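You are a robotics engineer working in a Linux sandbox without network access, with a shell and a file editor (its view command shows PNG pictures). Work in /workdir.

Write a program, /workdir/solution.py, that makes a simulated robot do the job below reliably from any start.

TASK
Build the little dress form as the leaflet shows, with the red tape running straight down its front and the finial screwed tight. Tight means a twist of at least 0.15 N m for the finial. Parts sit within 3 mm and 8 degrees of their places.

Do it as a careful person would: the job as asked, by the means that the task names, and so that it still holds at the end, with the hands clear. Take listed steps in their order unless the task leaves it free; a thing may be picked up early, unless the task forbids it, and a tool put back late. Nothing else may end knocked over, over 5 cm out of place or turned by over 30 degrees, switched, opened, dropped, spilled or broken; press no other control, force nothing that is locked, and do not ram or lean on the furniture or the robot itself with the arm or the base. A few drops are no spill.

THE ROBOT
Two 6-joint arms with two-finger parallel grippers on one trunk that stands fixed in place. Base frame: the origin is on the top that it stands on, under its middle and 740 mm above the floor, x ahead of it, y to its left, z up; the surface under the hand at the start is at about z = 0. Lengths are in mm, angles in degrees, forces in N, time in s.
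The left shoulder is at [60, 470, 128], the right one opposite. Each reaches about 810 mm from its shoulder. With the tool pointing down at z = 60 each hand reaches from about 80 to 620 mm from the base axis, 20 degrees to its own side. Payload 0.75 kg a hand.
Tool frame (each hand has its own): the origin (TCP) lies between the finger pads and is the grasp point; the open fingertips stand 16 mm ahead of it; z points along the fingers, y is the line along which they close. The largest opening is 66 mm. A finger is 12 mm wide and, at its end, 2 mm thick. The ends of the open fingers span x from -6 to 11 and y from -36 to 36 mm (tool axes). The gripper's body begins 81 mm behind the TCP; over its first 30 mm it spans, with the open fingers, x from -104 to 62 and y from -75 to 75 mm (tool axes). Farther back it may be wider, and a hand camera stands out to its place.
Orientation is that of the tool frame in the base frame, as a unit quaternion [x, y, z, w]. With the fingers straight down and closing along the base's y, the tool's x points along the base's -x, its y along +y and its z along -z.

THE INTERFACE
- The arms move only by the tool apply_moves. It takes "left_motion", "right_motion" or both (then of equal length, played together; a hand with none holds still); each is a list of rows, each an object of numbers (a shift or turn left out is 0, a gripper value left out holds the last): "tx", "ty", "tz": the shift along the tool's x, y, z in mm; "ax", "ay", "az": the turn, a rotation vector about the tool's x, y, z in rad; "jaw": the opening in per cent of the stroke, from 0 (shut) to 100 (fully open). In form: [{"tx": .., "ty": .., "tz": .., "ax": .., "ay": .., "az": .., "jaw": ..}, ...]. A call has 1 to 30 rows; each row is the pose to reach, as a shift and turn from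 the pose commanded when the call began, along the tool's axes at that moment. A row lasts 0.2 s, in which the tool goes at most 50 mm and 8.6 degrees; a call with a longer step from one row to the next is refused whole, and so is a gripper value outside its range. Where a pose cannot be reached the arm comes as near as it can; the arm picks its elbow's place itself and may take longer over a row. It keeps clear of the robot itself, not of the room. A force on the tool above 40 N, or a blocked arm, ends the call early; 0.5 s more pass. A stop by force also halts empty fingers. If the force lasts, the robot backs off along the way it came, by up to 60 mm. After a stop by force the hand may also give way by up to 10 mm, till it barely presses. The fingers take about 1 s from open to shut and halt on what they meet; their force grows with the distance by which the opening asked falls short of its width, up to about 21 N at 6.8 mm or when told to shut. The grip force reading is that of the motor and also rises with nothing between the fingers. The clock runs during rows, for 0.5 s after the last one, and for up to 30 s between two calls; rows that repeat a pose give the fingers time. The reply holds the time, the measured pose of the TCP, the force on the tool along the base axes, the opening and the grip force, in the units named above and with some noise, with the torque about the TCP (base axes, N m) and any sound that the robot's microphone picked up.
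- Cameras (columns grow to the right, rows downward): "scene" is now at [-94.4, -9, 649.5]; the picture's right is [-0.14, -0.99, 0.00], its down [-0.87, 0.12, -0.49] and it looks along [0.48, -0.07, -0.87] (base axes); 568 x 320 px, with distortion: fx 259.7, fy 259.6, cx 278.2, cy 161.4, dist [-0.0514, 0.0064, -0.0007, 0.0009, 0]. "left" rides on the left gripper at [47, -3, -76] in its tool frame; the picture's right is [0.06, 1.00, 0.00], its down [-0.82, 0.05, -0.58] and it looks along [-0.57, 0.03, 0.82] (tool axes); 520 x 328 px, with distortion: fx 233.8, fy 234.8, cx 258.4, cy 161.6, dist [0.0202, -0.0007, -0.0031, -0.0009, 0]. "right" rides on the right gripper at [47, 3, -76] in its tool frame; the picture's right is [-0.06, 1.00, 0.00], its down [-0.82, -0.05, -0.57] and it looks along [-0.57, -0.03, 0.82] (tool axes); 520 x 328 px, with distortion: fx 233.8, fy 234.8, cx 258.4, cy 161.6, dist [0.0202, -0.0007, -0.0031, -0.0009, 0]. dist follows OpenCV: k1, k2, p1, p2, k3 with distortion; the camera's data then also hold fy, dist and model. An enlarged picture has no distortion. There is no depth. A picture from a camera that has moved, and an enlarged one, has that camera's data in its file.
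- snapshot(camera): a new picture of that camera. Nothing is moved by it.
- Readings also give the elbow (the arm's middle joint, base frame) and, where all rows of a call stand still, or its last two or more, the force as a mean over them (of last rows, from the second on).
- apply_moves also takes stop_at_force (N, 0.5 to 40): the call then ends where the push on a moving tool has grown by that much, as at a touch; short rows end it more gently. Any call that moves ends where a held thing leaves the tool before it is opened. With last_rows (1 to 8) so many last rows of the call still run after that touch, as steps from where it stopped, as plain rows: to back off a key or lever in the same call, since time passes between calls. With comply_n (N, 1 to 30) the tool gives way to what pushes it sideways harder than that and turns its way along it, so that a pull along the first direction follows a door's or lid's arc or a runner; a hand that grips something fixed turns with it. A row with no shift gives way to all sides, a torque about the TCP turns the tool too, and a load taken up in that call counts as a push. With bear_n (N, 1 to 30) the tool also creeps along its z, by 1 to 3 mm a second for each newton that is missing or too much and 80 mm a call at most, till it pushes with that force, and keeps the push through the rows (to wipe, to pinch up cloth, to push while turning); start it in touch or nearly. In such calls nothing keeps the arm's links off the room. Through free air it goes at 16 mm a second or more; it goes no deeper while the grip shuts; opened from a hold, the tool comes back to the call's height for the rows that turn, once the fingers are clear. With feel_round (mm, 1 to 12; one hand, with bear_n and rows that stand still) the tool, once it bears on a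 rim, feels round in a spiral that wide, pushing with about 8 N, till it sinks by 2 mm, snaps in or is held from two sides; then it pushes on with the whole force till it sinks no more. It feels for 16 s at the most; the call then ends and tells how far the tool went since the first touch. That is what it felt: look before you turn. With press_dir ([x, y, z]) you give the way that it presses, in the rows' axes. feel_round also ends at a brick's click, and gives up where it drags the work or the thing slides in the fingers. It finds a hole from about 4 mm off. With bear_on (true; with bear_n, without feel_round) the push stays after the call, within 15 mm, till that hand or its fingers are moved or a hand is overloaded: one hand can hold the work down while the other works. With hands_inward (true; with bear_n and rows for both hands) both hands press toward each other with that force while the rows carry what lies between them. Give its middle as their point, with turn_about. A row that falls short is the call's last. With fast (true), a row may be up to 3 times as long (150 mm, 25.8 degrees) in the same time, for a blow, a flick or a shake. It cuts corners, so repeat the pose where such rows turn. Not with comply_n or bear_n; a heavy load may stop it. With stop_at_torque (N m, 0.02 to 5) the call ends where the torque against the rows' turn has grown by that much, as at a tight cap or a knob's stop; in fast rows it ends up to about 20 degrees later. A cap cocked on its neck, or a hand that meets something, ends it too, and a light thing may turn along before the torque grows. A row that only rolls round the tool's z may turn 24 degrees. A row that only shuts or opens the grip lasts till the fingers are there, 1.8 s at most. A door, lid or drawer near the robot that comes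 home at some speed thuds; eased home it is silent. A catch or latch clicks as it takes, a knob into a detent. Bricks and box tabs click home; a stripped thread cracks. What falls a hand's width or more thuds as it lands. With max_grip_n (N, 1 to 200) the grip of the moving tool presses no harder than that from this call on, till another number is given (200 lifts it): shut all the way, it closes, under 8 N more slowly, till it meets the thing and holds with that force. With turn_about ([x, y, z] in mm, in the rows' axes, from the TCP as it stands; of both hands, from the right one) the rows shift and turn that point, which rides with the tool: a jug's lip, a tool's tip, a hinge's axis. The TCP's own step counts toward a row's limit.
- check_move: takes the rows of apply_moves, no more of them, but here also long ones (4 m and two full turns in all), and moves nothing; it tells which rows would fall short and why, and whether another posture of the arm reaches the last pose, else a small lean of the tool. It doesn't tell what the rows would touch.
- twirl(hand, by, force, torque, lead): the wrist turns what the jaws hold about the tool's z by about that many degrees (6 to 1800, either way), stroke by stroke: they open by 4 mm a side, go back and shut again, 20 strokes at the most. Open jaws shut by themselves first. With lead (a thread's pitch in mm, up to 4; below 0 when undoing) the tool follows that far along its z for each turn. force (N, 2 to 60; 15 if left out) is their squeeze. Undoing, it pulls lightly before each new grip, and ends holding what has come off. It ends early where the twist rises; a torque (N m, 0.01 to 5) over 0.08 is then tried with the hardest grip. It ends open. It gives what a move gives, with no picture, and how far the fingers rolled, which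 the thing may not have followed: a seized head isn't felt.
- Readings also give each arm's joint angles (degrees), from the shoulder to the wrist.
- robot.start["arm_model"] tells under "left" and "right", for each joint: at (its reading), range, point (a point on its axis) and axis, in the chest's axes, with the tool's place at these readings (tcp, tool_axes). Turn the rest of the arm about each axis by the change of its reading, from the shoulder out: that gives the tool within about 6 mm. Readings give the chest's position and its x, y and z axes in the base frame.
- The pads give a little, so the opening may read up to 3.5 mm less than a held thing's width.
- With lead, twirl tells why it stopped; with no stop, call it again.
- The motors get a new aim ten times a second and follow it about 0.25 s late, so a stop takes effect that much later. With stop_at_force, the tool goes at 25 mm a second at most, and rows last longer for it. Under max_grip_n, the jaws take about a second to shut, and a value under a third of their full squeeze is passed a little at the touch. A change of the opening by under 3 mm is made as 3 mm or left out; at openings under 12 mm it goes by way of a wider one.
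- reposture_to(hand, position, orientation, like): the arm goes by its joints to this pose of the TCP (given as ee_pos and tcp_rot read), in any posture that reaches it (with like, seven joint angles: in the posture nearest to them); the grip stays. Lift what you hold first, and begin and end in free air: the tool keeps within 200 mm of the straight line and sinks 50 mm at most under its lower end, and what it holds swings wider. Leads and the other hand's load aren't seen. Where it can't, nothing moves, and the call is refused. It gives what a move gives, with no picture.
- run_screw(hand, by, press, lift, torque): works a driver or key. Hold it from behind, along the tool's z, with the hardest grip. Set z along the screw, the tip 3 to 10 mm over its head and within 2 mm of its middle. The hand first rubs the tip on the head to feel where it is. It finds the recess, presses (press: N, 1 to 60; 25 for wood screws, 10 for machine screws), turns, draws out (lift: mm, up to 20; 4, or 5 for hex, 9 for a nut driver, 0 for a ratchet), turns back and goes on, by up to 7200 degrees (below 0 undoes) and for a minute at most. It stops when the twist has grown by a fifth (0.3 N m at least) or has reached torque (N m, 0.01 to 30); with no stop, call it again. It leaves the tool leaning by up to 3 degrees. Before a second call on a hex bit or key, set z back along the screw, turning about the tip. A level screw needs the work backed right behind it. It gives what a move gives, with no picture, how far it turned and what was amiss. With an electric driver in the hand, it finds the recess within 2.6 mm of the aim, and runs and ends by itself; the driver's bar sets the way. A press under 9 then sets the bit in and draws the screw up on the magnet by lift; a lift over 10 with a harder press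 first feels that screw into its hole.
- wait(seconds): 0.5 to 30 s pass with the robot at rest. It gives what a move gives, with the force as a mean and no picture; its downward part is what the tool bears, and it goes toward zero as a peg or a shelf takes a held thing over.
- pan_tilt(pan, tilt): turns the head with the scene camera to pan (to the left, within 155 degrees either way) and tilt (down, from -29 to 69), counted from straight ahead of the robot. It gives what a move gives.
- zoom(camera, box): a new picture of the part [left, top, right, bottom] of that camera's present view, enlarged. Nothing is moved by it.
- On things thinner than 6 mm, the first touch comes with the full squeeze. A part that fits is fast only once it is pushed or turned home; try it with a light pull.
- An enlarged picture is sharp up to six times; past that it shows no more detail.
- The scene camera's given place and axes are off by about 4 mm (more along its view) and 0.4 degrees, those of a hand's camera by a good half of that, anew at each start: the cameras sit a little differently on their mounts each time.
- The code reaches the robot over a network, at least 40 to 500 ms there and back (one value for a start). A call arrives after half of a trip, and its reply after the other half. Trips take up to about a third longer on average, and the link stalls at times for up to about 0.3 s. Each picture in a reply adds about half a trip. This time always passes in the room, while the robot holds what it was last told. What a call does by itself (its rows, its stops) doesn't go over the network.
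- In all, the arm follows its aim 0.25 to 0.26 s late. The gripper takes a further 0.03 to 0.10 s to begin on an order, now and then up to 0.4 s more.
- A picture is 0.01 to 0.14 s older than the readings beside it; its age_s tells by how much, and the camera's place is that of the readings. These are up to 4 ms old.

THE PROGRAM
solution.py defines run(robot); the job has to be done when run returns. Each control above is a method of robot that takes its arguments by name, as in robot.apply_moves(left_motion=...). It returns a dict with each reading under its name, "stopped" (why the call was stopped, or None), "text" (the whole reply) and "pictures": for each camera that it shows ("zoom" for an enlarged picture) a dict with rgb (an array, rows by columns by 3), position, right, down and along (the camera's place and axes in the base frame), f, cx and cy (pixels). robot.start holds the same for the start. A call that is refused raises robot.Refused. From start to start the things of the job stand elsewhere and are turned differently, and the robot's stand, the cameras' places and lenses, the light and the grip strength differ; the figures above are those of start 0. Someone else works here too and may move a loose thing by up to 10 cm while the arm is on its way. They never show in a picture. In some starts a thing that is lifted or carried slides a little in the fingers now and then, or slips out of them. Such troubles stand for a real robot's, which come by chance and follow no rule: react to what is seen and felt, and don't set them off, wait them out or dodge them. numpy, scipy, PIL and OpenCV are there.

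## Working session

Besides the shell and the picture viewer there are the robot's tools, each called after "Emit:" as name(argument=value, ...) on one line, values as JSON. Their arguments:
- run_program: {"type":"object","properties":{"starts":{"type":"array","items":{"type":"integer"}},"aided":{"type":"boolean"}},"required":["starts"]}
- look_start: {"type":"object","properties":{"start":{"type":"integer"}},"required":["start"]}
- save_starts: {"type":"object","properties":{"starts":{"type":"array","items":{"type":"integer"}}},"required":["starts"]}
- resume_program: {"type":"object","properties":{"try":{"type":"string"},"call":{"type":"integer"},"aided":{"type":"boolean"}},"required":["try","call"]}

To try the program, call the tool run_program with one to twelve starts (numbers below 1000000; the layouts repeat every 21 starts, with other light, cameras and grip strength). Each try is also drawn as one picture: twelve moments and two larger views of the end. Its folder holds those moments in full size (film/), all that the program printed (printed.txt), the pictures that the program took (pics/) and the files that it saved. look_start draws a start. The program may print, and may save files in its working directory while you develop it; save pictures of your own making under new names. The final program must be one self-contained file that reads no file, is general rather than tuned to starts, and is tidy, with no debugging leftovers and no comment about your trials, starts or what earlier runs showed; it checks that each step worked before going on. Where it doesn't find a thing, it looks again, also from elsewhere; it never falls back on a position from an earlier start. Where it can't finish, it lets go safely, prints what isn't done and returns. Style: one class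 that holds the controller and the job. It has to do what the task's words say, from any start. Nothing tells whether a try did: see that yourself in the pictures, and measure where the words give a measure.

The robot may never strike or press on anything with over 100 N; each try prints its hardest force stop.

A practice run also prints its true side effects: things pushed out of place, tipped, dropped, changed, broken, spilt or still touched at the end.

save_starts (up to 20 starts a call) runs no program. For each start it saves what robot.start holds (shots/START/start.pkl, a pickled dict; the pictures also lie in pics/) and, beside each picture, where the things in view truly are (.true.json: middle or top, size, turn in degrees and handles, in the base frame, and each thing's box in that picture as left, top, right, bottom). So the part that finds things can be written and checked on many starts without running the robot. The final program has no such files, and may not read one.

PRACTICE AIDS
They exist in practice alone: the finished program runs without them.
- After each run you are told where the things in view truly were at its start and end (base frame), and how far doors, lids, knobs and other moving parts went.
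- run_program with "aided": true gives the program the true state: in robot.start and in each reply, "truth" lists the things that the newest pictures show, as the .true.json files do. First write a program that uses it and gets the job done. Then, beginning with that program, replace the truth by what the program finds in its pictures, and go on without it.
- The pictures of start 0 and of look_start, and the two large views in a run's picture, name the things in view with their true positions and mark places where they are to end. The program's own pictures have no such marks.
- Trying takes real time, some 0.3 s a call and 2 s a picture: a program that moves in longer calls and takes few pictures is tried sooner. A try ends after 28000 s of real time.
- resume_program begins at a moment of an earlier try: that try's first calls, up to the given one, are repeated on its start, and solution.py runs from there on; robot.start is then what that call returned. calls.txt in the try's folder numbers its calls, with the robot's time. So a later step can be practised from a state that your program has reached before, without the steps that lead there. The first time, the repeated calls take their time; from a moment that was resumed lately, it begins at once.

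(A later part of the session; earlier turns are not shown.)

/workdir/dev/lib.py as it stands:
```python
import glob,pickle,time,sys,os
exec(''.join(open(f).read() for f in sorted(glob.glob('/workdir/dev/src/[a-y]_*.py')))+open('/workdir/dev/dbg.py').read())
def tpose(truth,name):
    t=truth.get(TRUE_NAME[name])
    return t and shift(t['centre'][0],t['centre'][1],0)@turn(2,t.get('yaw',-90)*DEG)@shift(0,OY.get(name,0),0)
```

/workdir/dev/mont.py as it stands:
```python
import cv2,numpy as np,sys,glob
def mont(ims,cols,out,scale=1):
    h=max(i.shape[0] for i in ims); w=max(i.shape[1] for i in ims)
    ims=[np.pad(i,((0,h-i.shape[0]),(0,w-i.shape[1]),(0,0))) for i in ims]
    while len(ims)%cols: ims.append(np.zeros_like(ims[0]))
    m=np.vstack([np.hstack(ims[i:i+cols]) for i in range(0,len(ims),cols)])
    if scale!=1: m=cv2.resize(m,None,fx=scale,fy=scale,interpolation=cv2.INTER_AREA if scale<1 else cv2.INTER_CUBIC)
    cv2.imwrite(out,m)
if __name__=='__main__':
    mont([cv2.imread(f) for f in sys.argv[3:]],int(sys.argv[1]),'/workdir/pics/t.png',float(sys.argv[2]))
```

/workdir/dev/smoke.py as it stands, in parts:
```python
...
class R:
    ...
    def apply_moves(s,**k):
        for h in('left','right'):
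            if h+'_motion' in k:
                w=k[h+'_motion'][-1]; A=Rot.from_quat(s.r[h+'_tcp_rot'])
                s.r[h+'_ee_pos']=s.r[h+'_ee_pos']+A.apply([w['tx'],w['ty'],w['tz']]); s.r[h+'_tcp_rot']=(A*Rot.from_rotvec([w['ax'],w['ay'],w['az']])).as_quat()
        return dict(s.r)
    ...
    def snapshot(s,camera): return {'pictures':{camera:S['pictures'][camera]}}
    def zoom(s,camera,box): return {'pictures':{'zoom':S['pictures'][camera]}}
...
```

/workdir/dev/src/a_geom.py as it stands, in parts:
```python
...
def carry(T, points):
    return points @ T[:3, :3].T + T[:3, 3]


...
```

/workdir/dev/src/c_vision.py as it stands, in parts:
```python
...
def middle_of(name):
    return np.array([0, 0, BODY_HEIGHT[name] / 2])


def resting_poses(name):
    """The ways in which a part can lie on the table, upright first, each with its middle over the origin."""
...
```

Emit:
resume_program(try="016_start2", call=121, aided=true)

```text
start 2: the program ran to its end; ended at 226 s after 3 calls; force stops 0; side effects: none; picture: runs/019_start2/film.png
truly, at the start (base frame, mm): turned column middle [131.0, 84.0, 32.0], turned -172.0 degrees; hem plate middle [193.0, -191.0, 14.0], turned 122.0 degrees; hip section middle [168.0, 299.0, 30.0], turned 58.0 degrees; waist section middle [362.0, -61.0, 26.0], turned 127.0 degrees; bust section middle [10.0, 237.0, 25.0], turned 158.0 degrees; shoulder section middle [16.0, -328.0, 33.0], turned 36.0 degrees; neck piece middle [349.0, -156.0, 9.0], turned 115.0 degrees; neck cap middle [213.0, 61.0, 5.0], turned 27.0 degrees; finial middle [283.0, 254.0, 15.0], turned 39.0 degrees; leaflet middle [473.0, 241.0, 133.0], turned -91.0 degrees
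truly, at the end (base frame, mm): turned column middle [164.0, 23.0, 17.0], turned 104.0 degrees; hem plate middle [131.0, 74.0, 14.0], turned -32.0 degrees; hip section middle [168.0, 299.0, 30.0], turned 58.0 degrees; waist section middle [362.0, -61.0, 26.0], turned 127.0 degrees; bust section middle [10.0, 237.0, 25.0], turned 158.0 degrees; shoulder section middle [16.0, -328.0, 33.0], turned 36.0 degrees; neck cap middle [213.0, 61.0, 5.0], turned 27.0 degrees; finial middle [283.0, 254.0, 15.0], turned 39.0 degrees; iron foot middle [180.0, -50.0, 17.0], turned -90.0 degrees; leaflet middle [473.0, 241.0, 133.0], turned -91.0 degrees
time_s: 223.3
left_ee_pos: [260.5, 469.3, 298.7]
left_tcp_rot: [-0.02, 1.0, -0.001, 0.011]
left_force: [-3.0, 0.6, -4.1]
left_mean force: [-3.19, 0.65, -3.68]
left_moment: [-0.04, -0.22, -0.05]
left_opening: 66.0
left_grasp_force: 0.1
left_joint angles: [0.0, -29.0, 0.0, 103.7, 0.2, 104.0, 2.3]
left_elbow: [-33.0, 470.1, 418.9]
right_ee_pos: [178.8, -45.6, 114.9]
right_tcp_rot: [-0.68, 0.733, 0.017, 0.009]
right_force: [2.3, 5.7, -0.8]
right_mean force: [0.93, 3.6, -0.61]
right_moment: [-0.25, 0.0, 0.01]
right_opening: 66.0
right_grasp_force: 0.1
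right_joint angles: [73.8, 17.2, 0.0, 88.8, 1.2
start [178.8, -45.6, 114.9] [2.3, 5.7, -0.8] 66.0 [([131.0, 74.0, 14.0], 156), ([163.0, 26.0, 17.0], 91)]
w [178.8, -45.6, 114.9] [1.6, 5.4, -0.3] 66.0 [([131.0, 74.0, 14.0], 156), ([164.0, 23.0, 17.0], 91)]
```

```bash
cd /workdir; cat > solution.py <<'E'
import numpy as np, cv2
def run(robot):
    ims=[]
    def shot(tag,r):
        a=robot.snapshot(camera='right'); 
        z=robot.zoom(camera='scene',box=[260,150,360,206])
        t={t['name']:t for t in z.get('truth') or []}
        print(tag,r['right_ee_pos'],r['right_force'],r['right_opening'],[(t[k]['centre'],t[k].get('tilt')) for k in ('hem plate','turned column') if k in t])
        ims.append(np.hstack([cv2.resize(a['pictures']['right']['rgb'],(520,328)),cv2.resize(z['pictures']['zoom']['rgb'],(580,328))]))
    shot('start',robot.start)
    for j in (25,40,100):
        shot(j,robot.apply_moves(right_motion=[dict(jaw=j)]*2))
    cv2.imwrite('m.png',np.vstack(ims)[:,:,::-1])
E
```

```text
(no output)
```

Emit:
resume_program(try="016_start2", call=120, aided=true)

```text
start 2: the program ran to its end; ended at 229 s after 11 calls; force stops 0; side effects: none; picture: runs/020_start2/film.png
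truly, at the start (base frame, mm): turned column middle [131.0, 84.0, 32.0], turned -172.0 degrees; hem plate middle [193.0, -191.0, 14.0], turned 122.0 degrees; hip section middle [168.0, 299.0, 30.0], turned 58.0 degrees; waist section middle [362.0, -61.0, 26.0], turned 127.0 degrees; bust section middle [10.0, 237.0, 25.0], turned 158.0 degrees; shoulder section middle [16.0, -328.0, 33.0], turned 36.0 degrees; neck piece middle [349.0, -156.0, 9.0], turned 115.0 degrees; neck cap middle [213.0, 61.0, 5.0], turned 27.0 degrees; finial middle [283.0, 254.0, 15.0], turned 39.0 degrees; leaflet middle [473.0, 241.0, 133.0], turned -91.0 degrees
truly, at the end (base frame, mm): turned column middle [180.0, -50.0, 54.0], turned -90.0 degrees; hem plate middle [179.0, -50.0, 88.0], turned 90.0 degrees; hip section middle [168.0, 299.0, 30.0], turned 58.0 degrees; waist section middle [362.0, -61.0, 26.0], turned 127.0 degrees; bust section middle [10.0, 237.0, 25.0], turned 158.0 degrees; shoulder section middle [16.0, -328.0, 33.0], turned 36.0 degrees; neck cap middle [213.0, 61.0, 5.0], turned 27.0 degrees; finial middle [283.0, 254.0, 15.0], turned 39.0 degrees; iron foot middle [180.0, -50.0, 17.0], turned -90.0 degrees; leaflet middle [473.0, 241.0, 133.0], turned -91.0 degrees
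start [178.6, -46.7, 113.8] [-0.5, -3.1, -4.2] 10.9 [([179.0, -48.0, 90.0], 0), ([180.0, -49.0, 54.0], 2)]
25 [178.6, -46.3, 113.8] [2.2, 3.1, -0.5] 16.9 [([179.0, -50.0, 88.0], 0), ([180.0, -50.0, 54.0], 0)]
40 [178.6, -46.3, 113.8] [0.1, -2.1, -3.8] 25.9 [([179.0, -50.0, 88.0], 0), ([180.0, -50.0, 54.0], 0)]
100 [178.6, -46.3, 113.8] [-0.7, -0.7, -2.9] 65.9 [([179.0, -50.0, 88.0], 0), ([180.0, -50.0, 54.0], 0)]
```

View /workdir/runs/020_start2/m.png

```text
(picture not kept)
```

```bash
cd /workdir; cat > solution.py <<'E'
import numpy as np, cv2
def run(robot):
    ims=[]
    def shot(tag,r):
        z=robot.zoom(camera='scene',box=[260,150,360,206])
        t={t['name']:t for t in z.get('truth') or []}
        print(tag,r['right_ee_pos'],r['right_force'],r['right_opening'],[(t[k]['centre'],t[k].get('tilt')) for k in ('hem plate','turned column') if k in t])
    r=robot.apply_moves(right_motion=[dict(jaw=100)]*2); shot(100,r); print(r['text'][:200],r['text'][-400:])
E
```

```text
(no output)
```

Emit:
resume_program(try="016_start2", call=120, aided=true)

```text
start 2: the program ran to its end; ended at 224 s after 2 calls; force stops 0; side effects: none; picture: runs/021_start2/film.png
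truly, at the start (base frame, mm): turned column middle [131.0, 84.0, 32.0], turned -172.0 degrees; hem plate middle [193.0, -191.0, 14.0], turned 122.0 degrees; hip section middle [168.0, 299.0, 30.0], turned 58.0 degrees; waist section middle [362.0, -61.0, 26.0], turned 127.0 degrees; bust section middle [10.0, 237.0, 25.0], turned 158.0 degrees; shoulder section middle [16.0, -328.0, 33.0], turned 36.0 degrees; neck piece middle [349.0, -156.0, 9.0], turned 115.0 degrees; neck cap middle [213.0, 61.0, 5.0], turned 27.0 degrees; finial middle [283.0, 254.0, 15.0], turned 39.0 degrees; leaflet middle [473.0, 241.0, 133.0], turned -91.0 degrees
truly, at the end (base frame, mm): turned column middle [163.0, 26.0, 17.0], turned 105.0 degrees; hem plate middle [131.0, 74.0, 14.0], turned -32.0 degrees; hip section middle [168.0, 299.0, 30.0], turned 58.0 degrees; waist section middle [362.0, -61.0, 26.0], turned 127.0 degrees; bust section middle [10.0, 237.0, 25.0], turned 158.0 degrees; shoulder section middle [16.0, -328.0, 33.0], turned 36.0 degrees; neck cap middle [213.0, 61.0, 5.0], turned 27.0 degrees; finial middle [283.0, 254.0, 15.0], turned 39.0 degrees; iron foot middle [180.0, -50.0, 17.0], turned -90.0 degrees; leaflet middle [473.0, 241.0, 133.0], turned -91.0 degrees
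100 [178.7, -45.8, 114.9] [1.6, 5.5, -0.3] 66.0 [([131.0, 74.0, 14.0], 156), ([163.0, 26.0, 17.0], 91)]
time_s: 223.3
left_ee_pos: [260.5, 469.3, 298.7]
left_tcp_rot: [-0.02, 1.0, -0.001, 0.011]
left_force: [-3.1, 0.8, -4.2]
left_mean force: [-2.67, 0.98, -3.73]
left_moment: [-0.03, -0.24, -0.02]
left_o mean force: [1.42, 3.47, -0.44]
right_moment: [-0.26, 0.02, -0.01]
right_opening: 66.0
right_grasp_force: 0.0
right_joint angles: [73.8, 17.2, 0.0, 88.8, 1.2, 72.1, -12.2]
right_elbow: [100.3, -330.1, 397.0]
right joints allow a turn about the tool's z of: [180.0, -160.0]
chest position: [0.0, -0.0, 128.0]
chest axes: [[1.0, 0.0, 0.0], [0.0, 1.0, 0.0], [0.0, 0.0, 1.0]]
head pan, tilt: [-0.1, 61.9]
```

```bash
cd /workdir; sed -i 's/    r=robot.apply_moves(right_motion=\[dict(jaw=100)\]\*2).*/    robot.wait(seconds=1.0); r=robot.apply_moves(right_motion=[dict(jaw=100)]*2); shot(100,r)/' solution.py; tail -2 solution.py
```

```text
        print(tag,r['right_ee_pos'],r['right_force'],r['right_opening'],[(t[k]['centre'],t[k].get('tilt')) for k in ('hem plate','turned column') if k in t])
    robot.wait(seconds=1.0); r=robot.apply_moves(right_motion=[dict(jaw=100)]*2); shot(100,r)
```

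Emit:
resume_program(try="016_start2", call=120, aided=true)

```text
start 2: the program ran to its end; ended at 225 s after 3 calls; force stops 0; side effects: none; picture: runs/022_start2/film.png
truly, at the start (base frame, mm): turned column middle [131.0, 84.0, 32.0], turned -172.0 degrees; hem plate middle [193.0, -191.0, 14.0], turned 122.0 degrees; hip section middle [168.0, 299.0, 30.0], turned 58.0 degrees; waist section middle [362.0, -61.0, 26.0], turned 127.0 degrees; bust section middle [10.0, 237.0, 25.0], turned 158.0 degrees; shoulder section middle [16.0, -328.0, 33.0], turned 36.0 degrees; neck piece middle [349.0, -156.0, 9.0], turned 115.0 degrees; neck cap middle [213.0, 61.0, 5.0], turned 27.0 degrees; finial middle [283.0, 254.0, 15.0], turned 39.0 degrees; leaflet middle [473.0, 241.0, 133.0], turned -91.0 degrees
truly, at the end (base frame, mm): turned column middle [180.0, -50.0, 54.0], turned -90.0 degrees; hem plate middle [180.0, -51.0, 88.0], turned 91.0 degrees; hip section middle [168.0, 299.0, 30.0], turned 58.0 degrees; waist section middle [362.0, -61.0, 26.0], turned 127.0 degrees; bust section middle [10.0, 237.0, 25.0], turned 158.0 degrees; shoulder section middle [16.0, -328.0, 33.0], turned 36.0 degrees; neck cap middle [213.0, 61.0, 5.0], turned 27.0 degrees; finial middle [283.0, 254.0, 15.0], turned 39.0 degrees; iron foot middle [180.0, -50.0, 17.0], turned -90.0 degrees; leaflet middle [473.0, 241.0, 133.0], turned -91.0 degrees
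100 [178.6, -46.2, 113.8] [1.4, 2.9, -0.8] 66.0 [([180.0, -51.0, 88.0], 0), ([180.0, -50.0, 54.0], 0)]
```

```bash
cd /workdir; sed -i 's/    robot.wait(seconds=1.0); r=.*/    r=robot.apply_moves(right_motion=[dict(jaw=40)]*2); shot(40,r)/' solution.py; tail -2 solution.py
```

```text
        print(tag,r['right_ee_pos'],r['right_force'],r['right_opening'],[(t[k]['centre'],t[k].get('tilt')) for k in ('hem plate','turned column') if k in t])
    r=robot.apply_moves(right_motion=[dict(jaw=40)]*2); shot(40,r)
```

Emit:
resume_program(try="016_start2", call=120, aided=true)

```text
start 2: the program ran to its end; ended at 223 s after 2 calls; force stops 0; side effects: none; picture: runs/023_start2/film.png
truly, at the start (base frame, mm): turned column middle [131.0, 84.0, 32.0], turned -172.0 degrees; hem plate middle [193.0, -191.0, 14.0], turned 122.0 degrees; hip section middle [168.0, 299.0, 30.0], turned 58.0 degrees; waist section middle [362.0, -61.0, 26.0], turned 127.0 degrees; bust section middle [10.0, 237.0, 25.0], turned 158.0 degrees; shoulder section middle [16.0, -328.0, 33.0], turned 36.0 degrees; neck piece middle [349.0, -156.0, 9.0], turned 115.0 degrees; neck cap middle [213.0, 61.0, 5.0], turned 27.0 degrees; finial middle [283.0, 254.0, 15.0], turned 39.0 degrees; leaflet middle [473.0, 241.0, 133.0], turned -91.0 degrees
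truly, at the end (base frame, mm): turned column middle [180.0, -50.0, 54.0], turned -90.0 degrees; hem plate middle [180.0, -49.0, 88.0], turned 90.0 degrees; hip section middle [168.0, 299.0, 30.0], turned 58.0 degrees; waist section middle [362.0, -61.0, 26.0], turned 127.0 degrees; bust section middle [10.0, 237.0, 25.0], turned 158.0 degrees; shoulder section middle [16.0, -328.0, 33.0], turned 36.0 degrees; neck cap middle [213.0, 61.0, 5.0], turned 27.0 degrees; finial middle [283.0, 254.0, 15.0], turned 39.0 degrees; iron foot middle [180.0, -50.0, 17.0], turned -90.0 degrees; leaflet middle [473.0, 241.0, 133.0], turned -91.0 degrees
40 [178.6, -46.2, 114.2] [1.3, 3.3, -0.1] 25.9 [([180.0, -49.0, 88.0], 0), ([180.0, -50.0, 54.0], 0)]
```

```bash
cd /workdir; cat > solution.py <<'E'
import numpy as np, cv2
def run(robot):
    ims=[]
    def shot(tag,r):
        z=robot.snapshot(camera='left')
        t={t['name']:t for t in z.get('truth') or []}
        print(tag,r['time_s'],r['left_ee_pos'],r['left_opening'],r['left_grasp_force'],r['stopped'],[(t[k]['centre'],t[k].get('tilt')) for k in ('turned column',) if k in t])
        ims.append(z['pictures']['left']['rgb'])
    shot('start',robot.start)
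    for k in range(8):
        shot(k,robot.apply_moves(left_motion=[dict(tz=-10),dict(tz=-20)]))
    cv2.imwrite('m.png',np.vstack([np.hstack(ims[i:i+3]) for i in (0,3,6)])[:,:,::-1])
E
```

```text
(no output)
```

Emit:
resume_program(try="015_start0", call=64, aided=true)

```text
start 0: the program ran to its end; ended at 137 s after 17 calls; force stops 0; side effects: none; picture: runs/024_start0/film.png
truly, at the start (base frame, mm): turned column middle [98.0, 118.0, 32.0], turned 6.0 degrees; hem plate middle [25.0, -260.0, 14.0], turned 99.0 degrees; hip section middle [240.0, 124.0, 30.0], turned 7.0 degrees; waist section middle [247.0, -175.0, 26.0], turned 16.0 degrees; bust section middle [216.0, 306.0, 25.0], turned -85.0 degrees; shoulder section middle [116.0, -304.0, 33.0], turned -76.0 degrees; neck piece middle [21.0, -84.0, 9.0], turned -30.0 degrees; neck cap middle [41.0, 171.0, 5.0], turned 60.0 degrees; finial middle [103.0, 314.0, 15.0], turned 65.0 degrees; iron foot middle [180.0, 0.0, 17.0], turned -90.0 degrees; leaflet middle [483.0, 284.0, 133.0], turned -93.0 degrees
truly, at the end (base frame, mm): turned column middle [145.0, 93.0, 17.0], turned 63.0 degrees; hem plate middle [25.0, -260.0, 14.0], turned 99.0 degrees; hip section middle [240.0, 124.0, 30.0], turned 7.0 degrees; waist section middle [247.0, -175.0, 26.0], turned 16.0 degrees; bust section middle [216.0, 306.0, 25.0], turned -85.0 degrees; shoulder section middle [116.0, -304.0, 33.0], turned -76.0 degrees; neck piece middle [21.0, -84.0, 9.0], turned -30.0 degrees; neck cap middle [41.0, 171.0, 5.0], turned 60.0 degrees; finial middle [103.0, 314.0, 15.0], turned 65.0 degrees; iron foot middle [180.0, 0.0, 17.0], turned -90.0 degrees; leaflet middle [483.0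, 284.0, 133.0], turned -93.0 degrees
start 127.4 [101.6, 131.2, 86.7] 10.8 21.0 None [([97.0, 120.0, 52.0], 0)]
0 128.6 [101.5, 130.7, 107.1] 12.1 0.3 None [([106.0, 115.0, 36.0], 13)]
1 129.9 [101.5, 131.3, 109.9] 0.0 16.7 stopped in row 1 (left hand): the held thing left the tool; the commanded pose is now the measured one [([145.0, 93.0, 17.0], 91)]
2 131.0 [101.7, 132.5, 119.2] 0.0 16.4 None [([145.0, 93.0, 17.0], 91)]
3 132.2 [102.2, 131.9, 140.3] 0.0 16.5 None [([145.0, 93.0, 17.0], 91)]
4 133.3 [102.5, 130.4, 159.7] 0.0 16.6 None [([145.0, 93.0, 17.0], 91)]
5 134.4 [102.6, 128.3, 179.8] 0.0 16.9 None [([145.0, 93.0, 17.0], 91)]
6 135.6 [103.0, 126.0, 200.2] 0.0 16.4 None [([145.0, 93.0, 17.0], 91)]
7 136.7 [103.0, 125.2, 220.0] 0.0 15.9 None [([145.0, 93.0, 17.0], 91)]
```

View /workdir/runs/024_start0/m.png

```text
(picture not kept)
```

```bash
cd /workdir/dev; grep -h "fall short\|fell short\|short" ../runs/*/printed.txt | cut -c1-300 | sort | uniq -c | sort -rn | head -8; cat f2.py | head -70; cat s4.py
```

```text
      2     raise Setback(f"the {hand} arm did not get through: {reply['stopped'] or 'it fell short'}")
      1 {'stopped': None, 'text': 'right hand would fall short: row 5 (row 5: joint 5 at its end (1 is at the shoulder); short by 29.0 mm and 0.0 degrees; no clear posture reaches the last pose from here; it does with the tool turned by [30.0, 0.0, 0.0] degrees about the base axes)', 'right hand would fall 
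      1 {'stopped': None, 'text': "left hand would fall short: row 5, 6, 7 (row 5: the arm would meet the robot's body; short by 12.0 mm and 0.0 degrees; no clear posture reaches the last pose from here; it does with the tool turned by [6.0, 14.0, 0.0] degrees about the base axes)", 'left hand would fall sh
      1 <run_path>.Setback: the left arm did not get through: it fell short
from vis0 import *
from mont import mont
from scipy.optimize import least_squares
C0={'left':T_of(Rot.from_matrix([[0.06,-0.8168,-0.5738],[0.9982,0.049,0.0343],[0,-0.5748,0.8183]]).as_matrix(),[47.1,-3,-75.1]),
'right':T_of(Rot.from_matrix([[-0.06,-0.8168,-0.5738],[0.9982,-0.049,-0.0343],[0,-0.5748,0.8183]]).as_matrix(),[47.1,3,-75.1])}
V=[]
for h in ('left','right'):
    for s in range(20):
        S=pickle.load(open(f'../shots/{s}/start.pkl','rb')); v=view_of(S['pictures'][h]); v.T=C0[h].copy(); v.h=h; V.append(v)
v=V[0]
def back(u,y):
    d=v.T[:3,:3]@np.r_[(np.array(u)/1.8-v.c)/v.f,1]; return v.T[:3,3]+d*(y-v.T[1,3])/d[1]
print(back((320,195),-33),back((328,232),-33),back((168,590),-33),back((609,211),33),back((598,245),33),back((712,590),33))
Pn=np.array([back((936,315),50),back((609,211),33.5),back((598,245),33),back((712,590),33)]); print(Pn)
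def samples(Pn):
    out=[];tt=[]
    for sg in (1,-1):
        Q=Pn*[1,sg,1]
        for a,b,ts in ((0,1,np.linspace(.45,.97,14)),(1,2,np.linspace(.2,.8,6)),(2,3,np.linspace(.03,.9,18))):
            out.append(Q[a]+ts[:,None]*(Q[b]-Q[a])); tt.append(np.tile((Q[b]-Q[a])*sg,(len(ts),1)))
    return np.vstack(out),np.vstack(tt)
X=np.zeros((40,6))
def cam(k,x): return C0[V[k].h]@T_of(rv(np.radians(x[3:])),x[:3])
for reach in (10,8,5,4,3,2,2):
    M=[]; P,t=samples(Pn)
    for k,v in enumerate(V):
        v.T=cam(k,X[k]); uv=project(v,P)[0]; d=project(v,P+t*.01)[0]-uv; m=d[:,::-1]*[1,-1]; m/=np.linalg.norm(m,axis=1,keepdims=True)
        off,st=measure(v,NS(uv=uv,m=m),reach); M.append((uv+off[:,None]*m,m,(st>.15)&(uv[:,1]<322)))
    def f(y):
        P,_=samples(y[:12].reshape(4,3)); Xs=y[12:].reshape(40,6); r=[]
        for k,v in enumerate(V):
            v.T=cam(k,Xs[k]); r.append(((project(v,P)[0]-M[k][0])*M[k][1]).sum(1)*M[k][2]/.5)
        return np.r_[np.ravel(r),(Xs/[1.5,1.5,1.5,.15,.15,.15]).ravel(),(y[:12]-Pn.ravel())/3]
    r=least_squares(f,np.r_[Pn.ravel(),X.ravel()],loss='soft_l1',max_nfev=4)
    Pn=r.x[:12].reshape(4,3); X=r.x[12:].reshape(40,6)
print(Pn,np.median(np.abs(r.fun[:3000]))*.5); print(X.std(0),X.mean(0))
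Xt=np.array([np.r_[C0[V[k].h][:3,:3]@X[k,:3],X[k,3:]] for k in range(40)]); print(Xt.std(0))
for s in (12,0,8,3): print(s,X[s],X[20+s])
from lib import *
for f in sorted(glob.glob('../runs/006_start*/log.pkl')):
    e=pickle.load(open(f,'rb'))[1]; v=view_of(e['pic']); C=camera_pose(e['pic']); st=materials(v); t0=time.time()
    B=np.array(blobs(v,C,st,np.zeros_like(st.warm))); L=find_leaflet(v,C,st); t=e['truth'].get('leaflet')
    d={n:norm(B[:,:2]-tpose(e['truth'],n)[:2,3],axis=1) for n in PARTS if tpose(e['truth'],n) is not None}
    print(f[11:19],len(B),'worst',max((round(x.min()),n) for n,x in d.items()),'last',max(x.argmin() for x in d.values()),None if L is None else ((L@[0,96,0,1])[:2].round(),round(heading(L)/DEG)),t and (t['centre'][:2],t['yaw']),'%.1f'%(time.time()-t0))
```

```bash
cd /workdir/dev; cat > t1.py <<'E'
from lib import *
for n in PARTS[1:]:
    t=time.time(); R=resting_poses(n)
    print(n,round(time.time()-t,2),[(T[2,:3].round(2).tolist(),round(carry(T,middle_of(n))[2],1)) for T in R])
E
python3 t1.py
```

```text
column 0.04 [([0.0, 0.0, 1.0], np.float64(26.0)), ([-0.88, 0.47, -0.03], np.float64(16.5)), ([0.34, -0.94, -0.03], np.float64(16.6)), ([-0.54, -0.84, -0.02], np.float64(16.6)), ([0.97, 0.25, -0.02], np.float64(16.6)), ([-0.17, 0.99, -0.02], np.float64(16.6)), ([0.39, 0.92, -0.03], np.float64(16.6)), ([-1.0, -0.08, -0.02], np.float64(16.6)), ([0.79, -0.61, -0.02], np.float64(16.6)), ([-0.0, 0.04, -1.0], np.float64(37.2))]
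hem 0.01 [([0.0, 0.0, 1.0], np.float64(8.0)), ([-0.0, 0.04, -1.0], np.float64(19.2)), ([0.02, -0.43, -0.9], np.float64(19.5)), ([-0.03, 1.0, 0.01], np.float64(28.8)), ([-0.01, -1.0, -0.02], np.float64(28.9))]
hip 0.02 [([0.0, 0.0, 1.0], np.float64(24.0)), ([0.05, 1.0, -0.04], np.float64(25.8)), ([-0.04, -0.99, -0.14], np.float64(28.2)), ([-0.02, 0.59, -0.81], np.float64(32.6)), ([-0.01, -0.56, -0.83], np.float64(32.9)), ([-0.0, 0.04, -1.0], np.float64(35.2))]
waist 0.02 [([0.0, 0.0, 1.0], np.float64(20.0)), ([-0.09, -0.99, -0.06], np.float64(22.6)), ([-0.03, 1.0, 0.01], np.float64(22.9)), ([0.04, -0.62, -0.78], np.float64(28.5)), ([-0.02, 0.59, -0.81], np.float64(29.0)), ([-0.0, 0.04, -1.0], np.float64(31.2)), ([0.43, -0.02, -0.9], np.float64(32.0)), ([-0.43, 0.1, -0.9], np.float64(32.1)), ([0.98, 0.17, -0.07], np.float64(33.3)), ([-0.99, -0.13, -0.09], np.float64(33.4))]
bust 0.02 [([0.0, 0.0, 1.0], np.float64(19.0)), ([0.02, -0.99, 0.1], np.float64(23.0)), ([-0.01, 0.98, 0.2], np.float64(27.0)), ([-0.01, -0.56, -0.83], np.float64(28.3)), ([0.03, 0.52, -0.85], np.float64(28.7)), ([-0.0, 0.04, -1.0], np.float64(30.2)), ([0.98, -0.11, 0.18], np.float64(34.8)), ([-0.98, -0.06, 0.17], np.float64(34.9))]
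shoulder 0.03 [([0.0, 0.0, 1.0], np.float64(16.0)), ([-0.02, -0.94, -0.33], np.float64(19.0)), ([-0.02, 0.95, -0.3], np.float64(19.0)), ([-0.74, 0.12, -0.66], np.float64(35.0))]
neck 0.01 [([0.0, 0.0, 1.0], np.float64(9.0)), ([-0.0, 0.04, -1.0], np.float64(9.4)), ([0.21, -0.98, 0.0], np.float64(13.0))]
cap 0.01 [([0.0, 0.0, 1.0], np.float64(4.5)), ([-0.0, 0.04, -1.0], np.float64(5.0)), ([0.21, -0.98, 0.0], np.float64(15.9))]
finial 0.02 [([0.0, 0.0, 1.0], np.float64(14.5)), ([-0.6, 0.4, -0.69], np.float64(11.7)), ([0.21, -0.98, 0.0], np.float64(13.3))]
```

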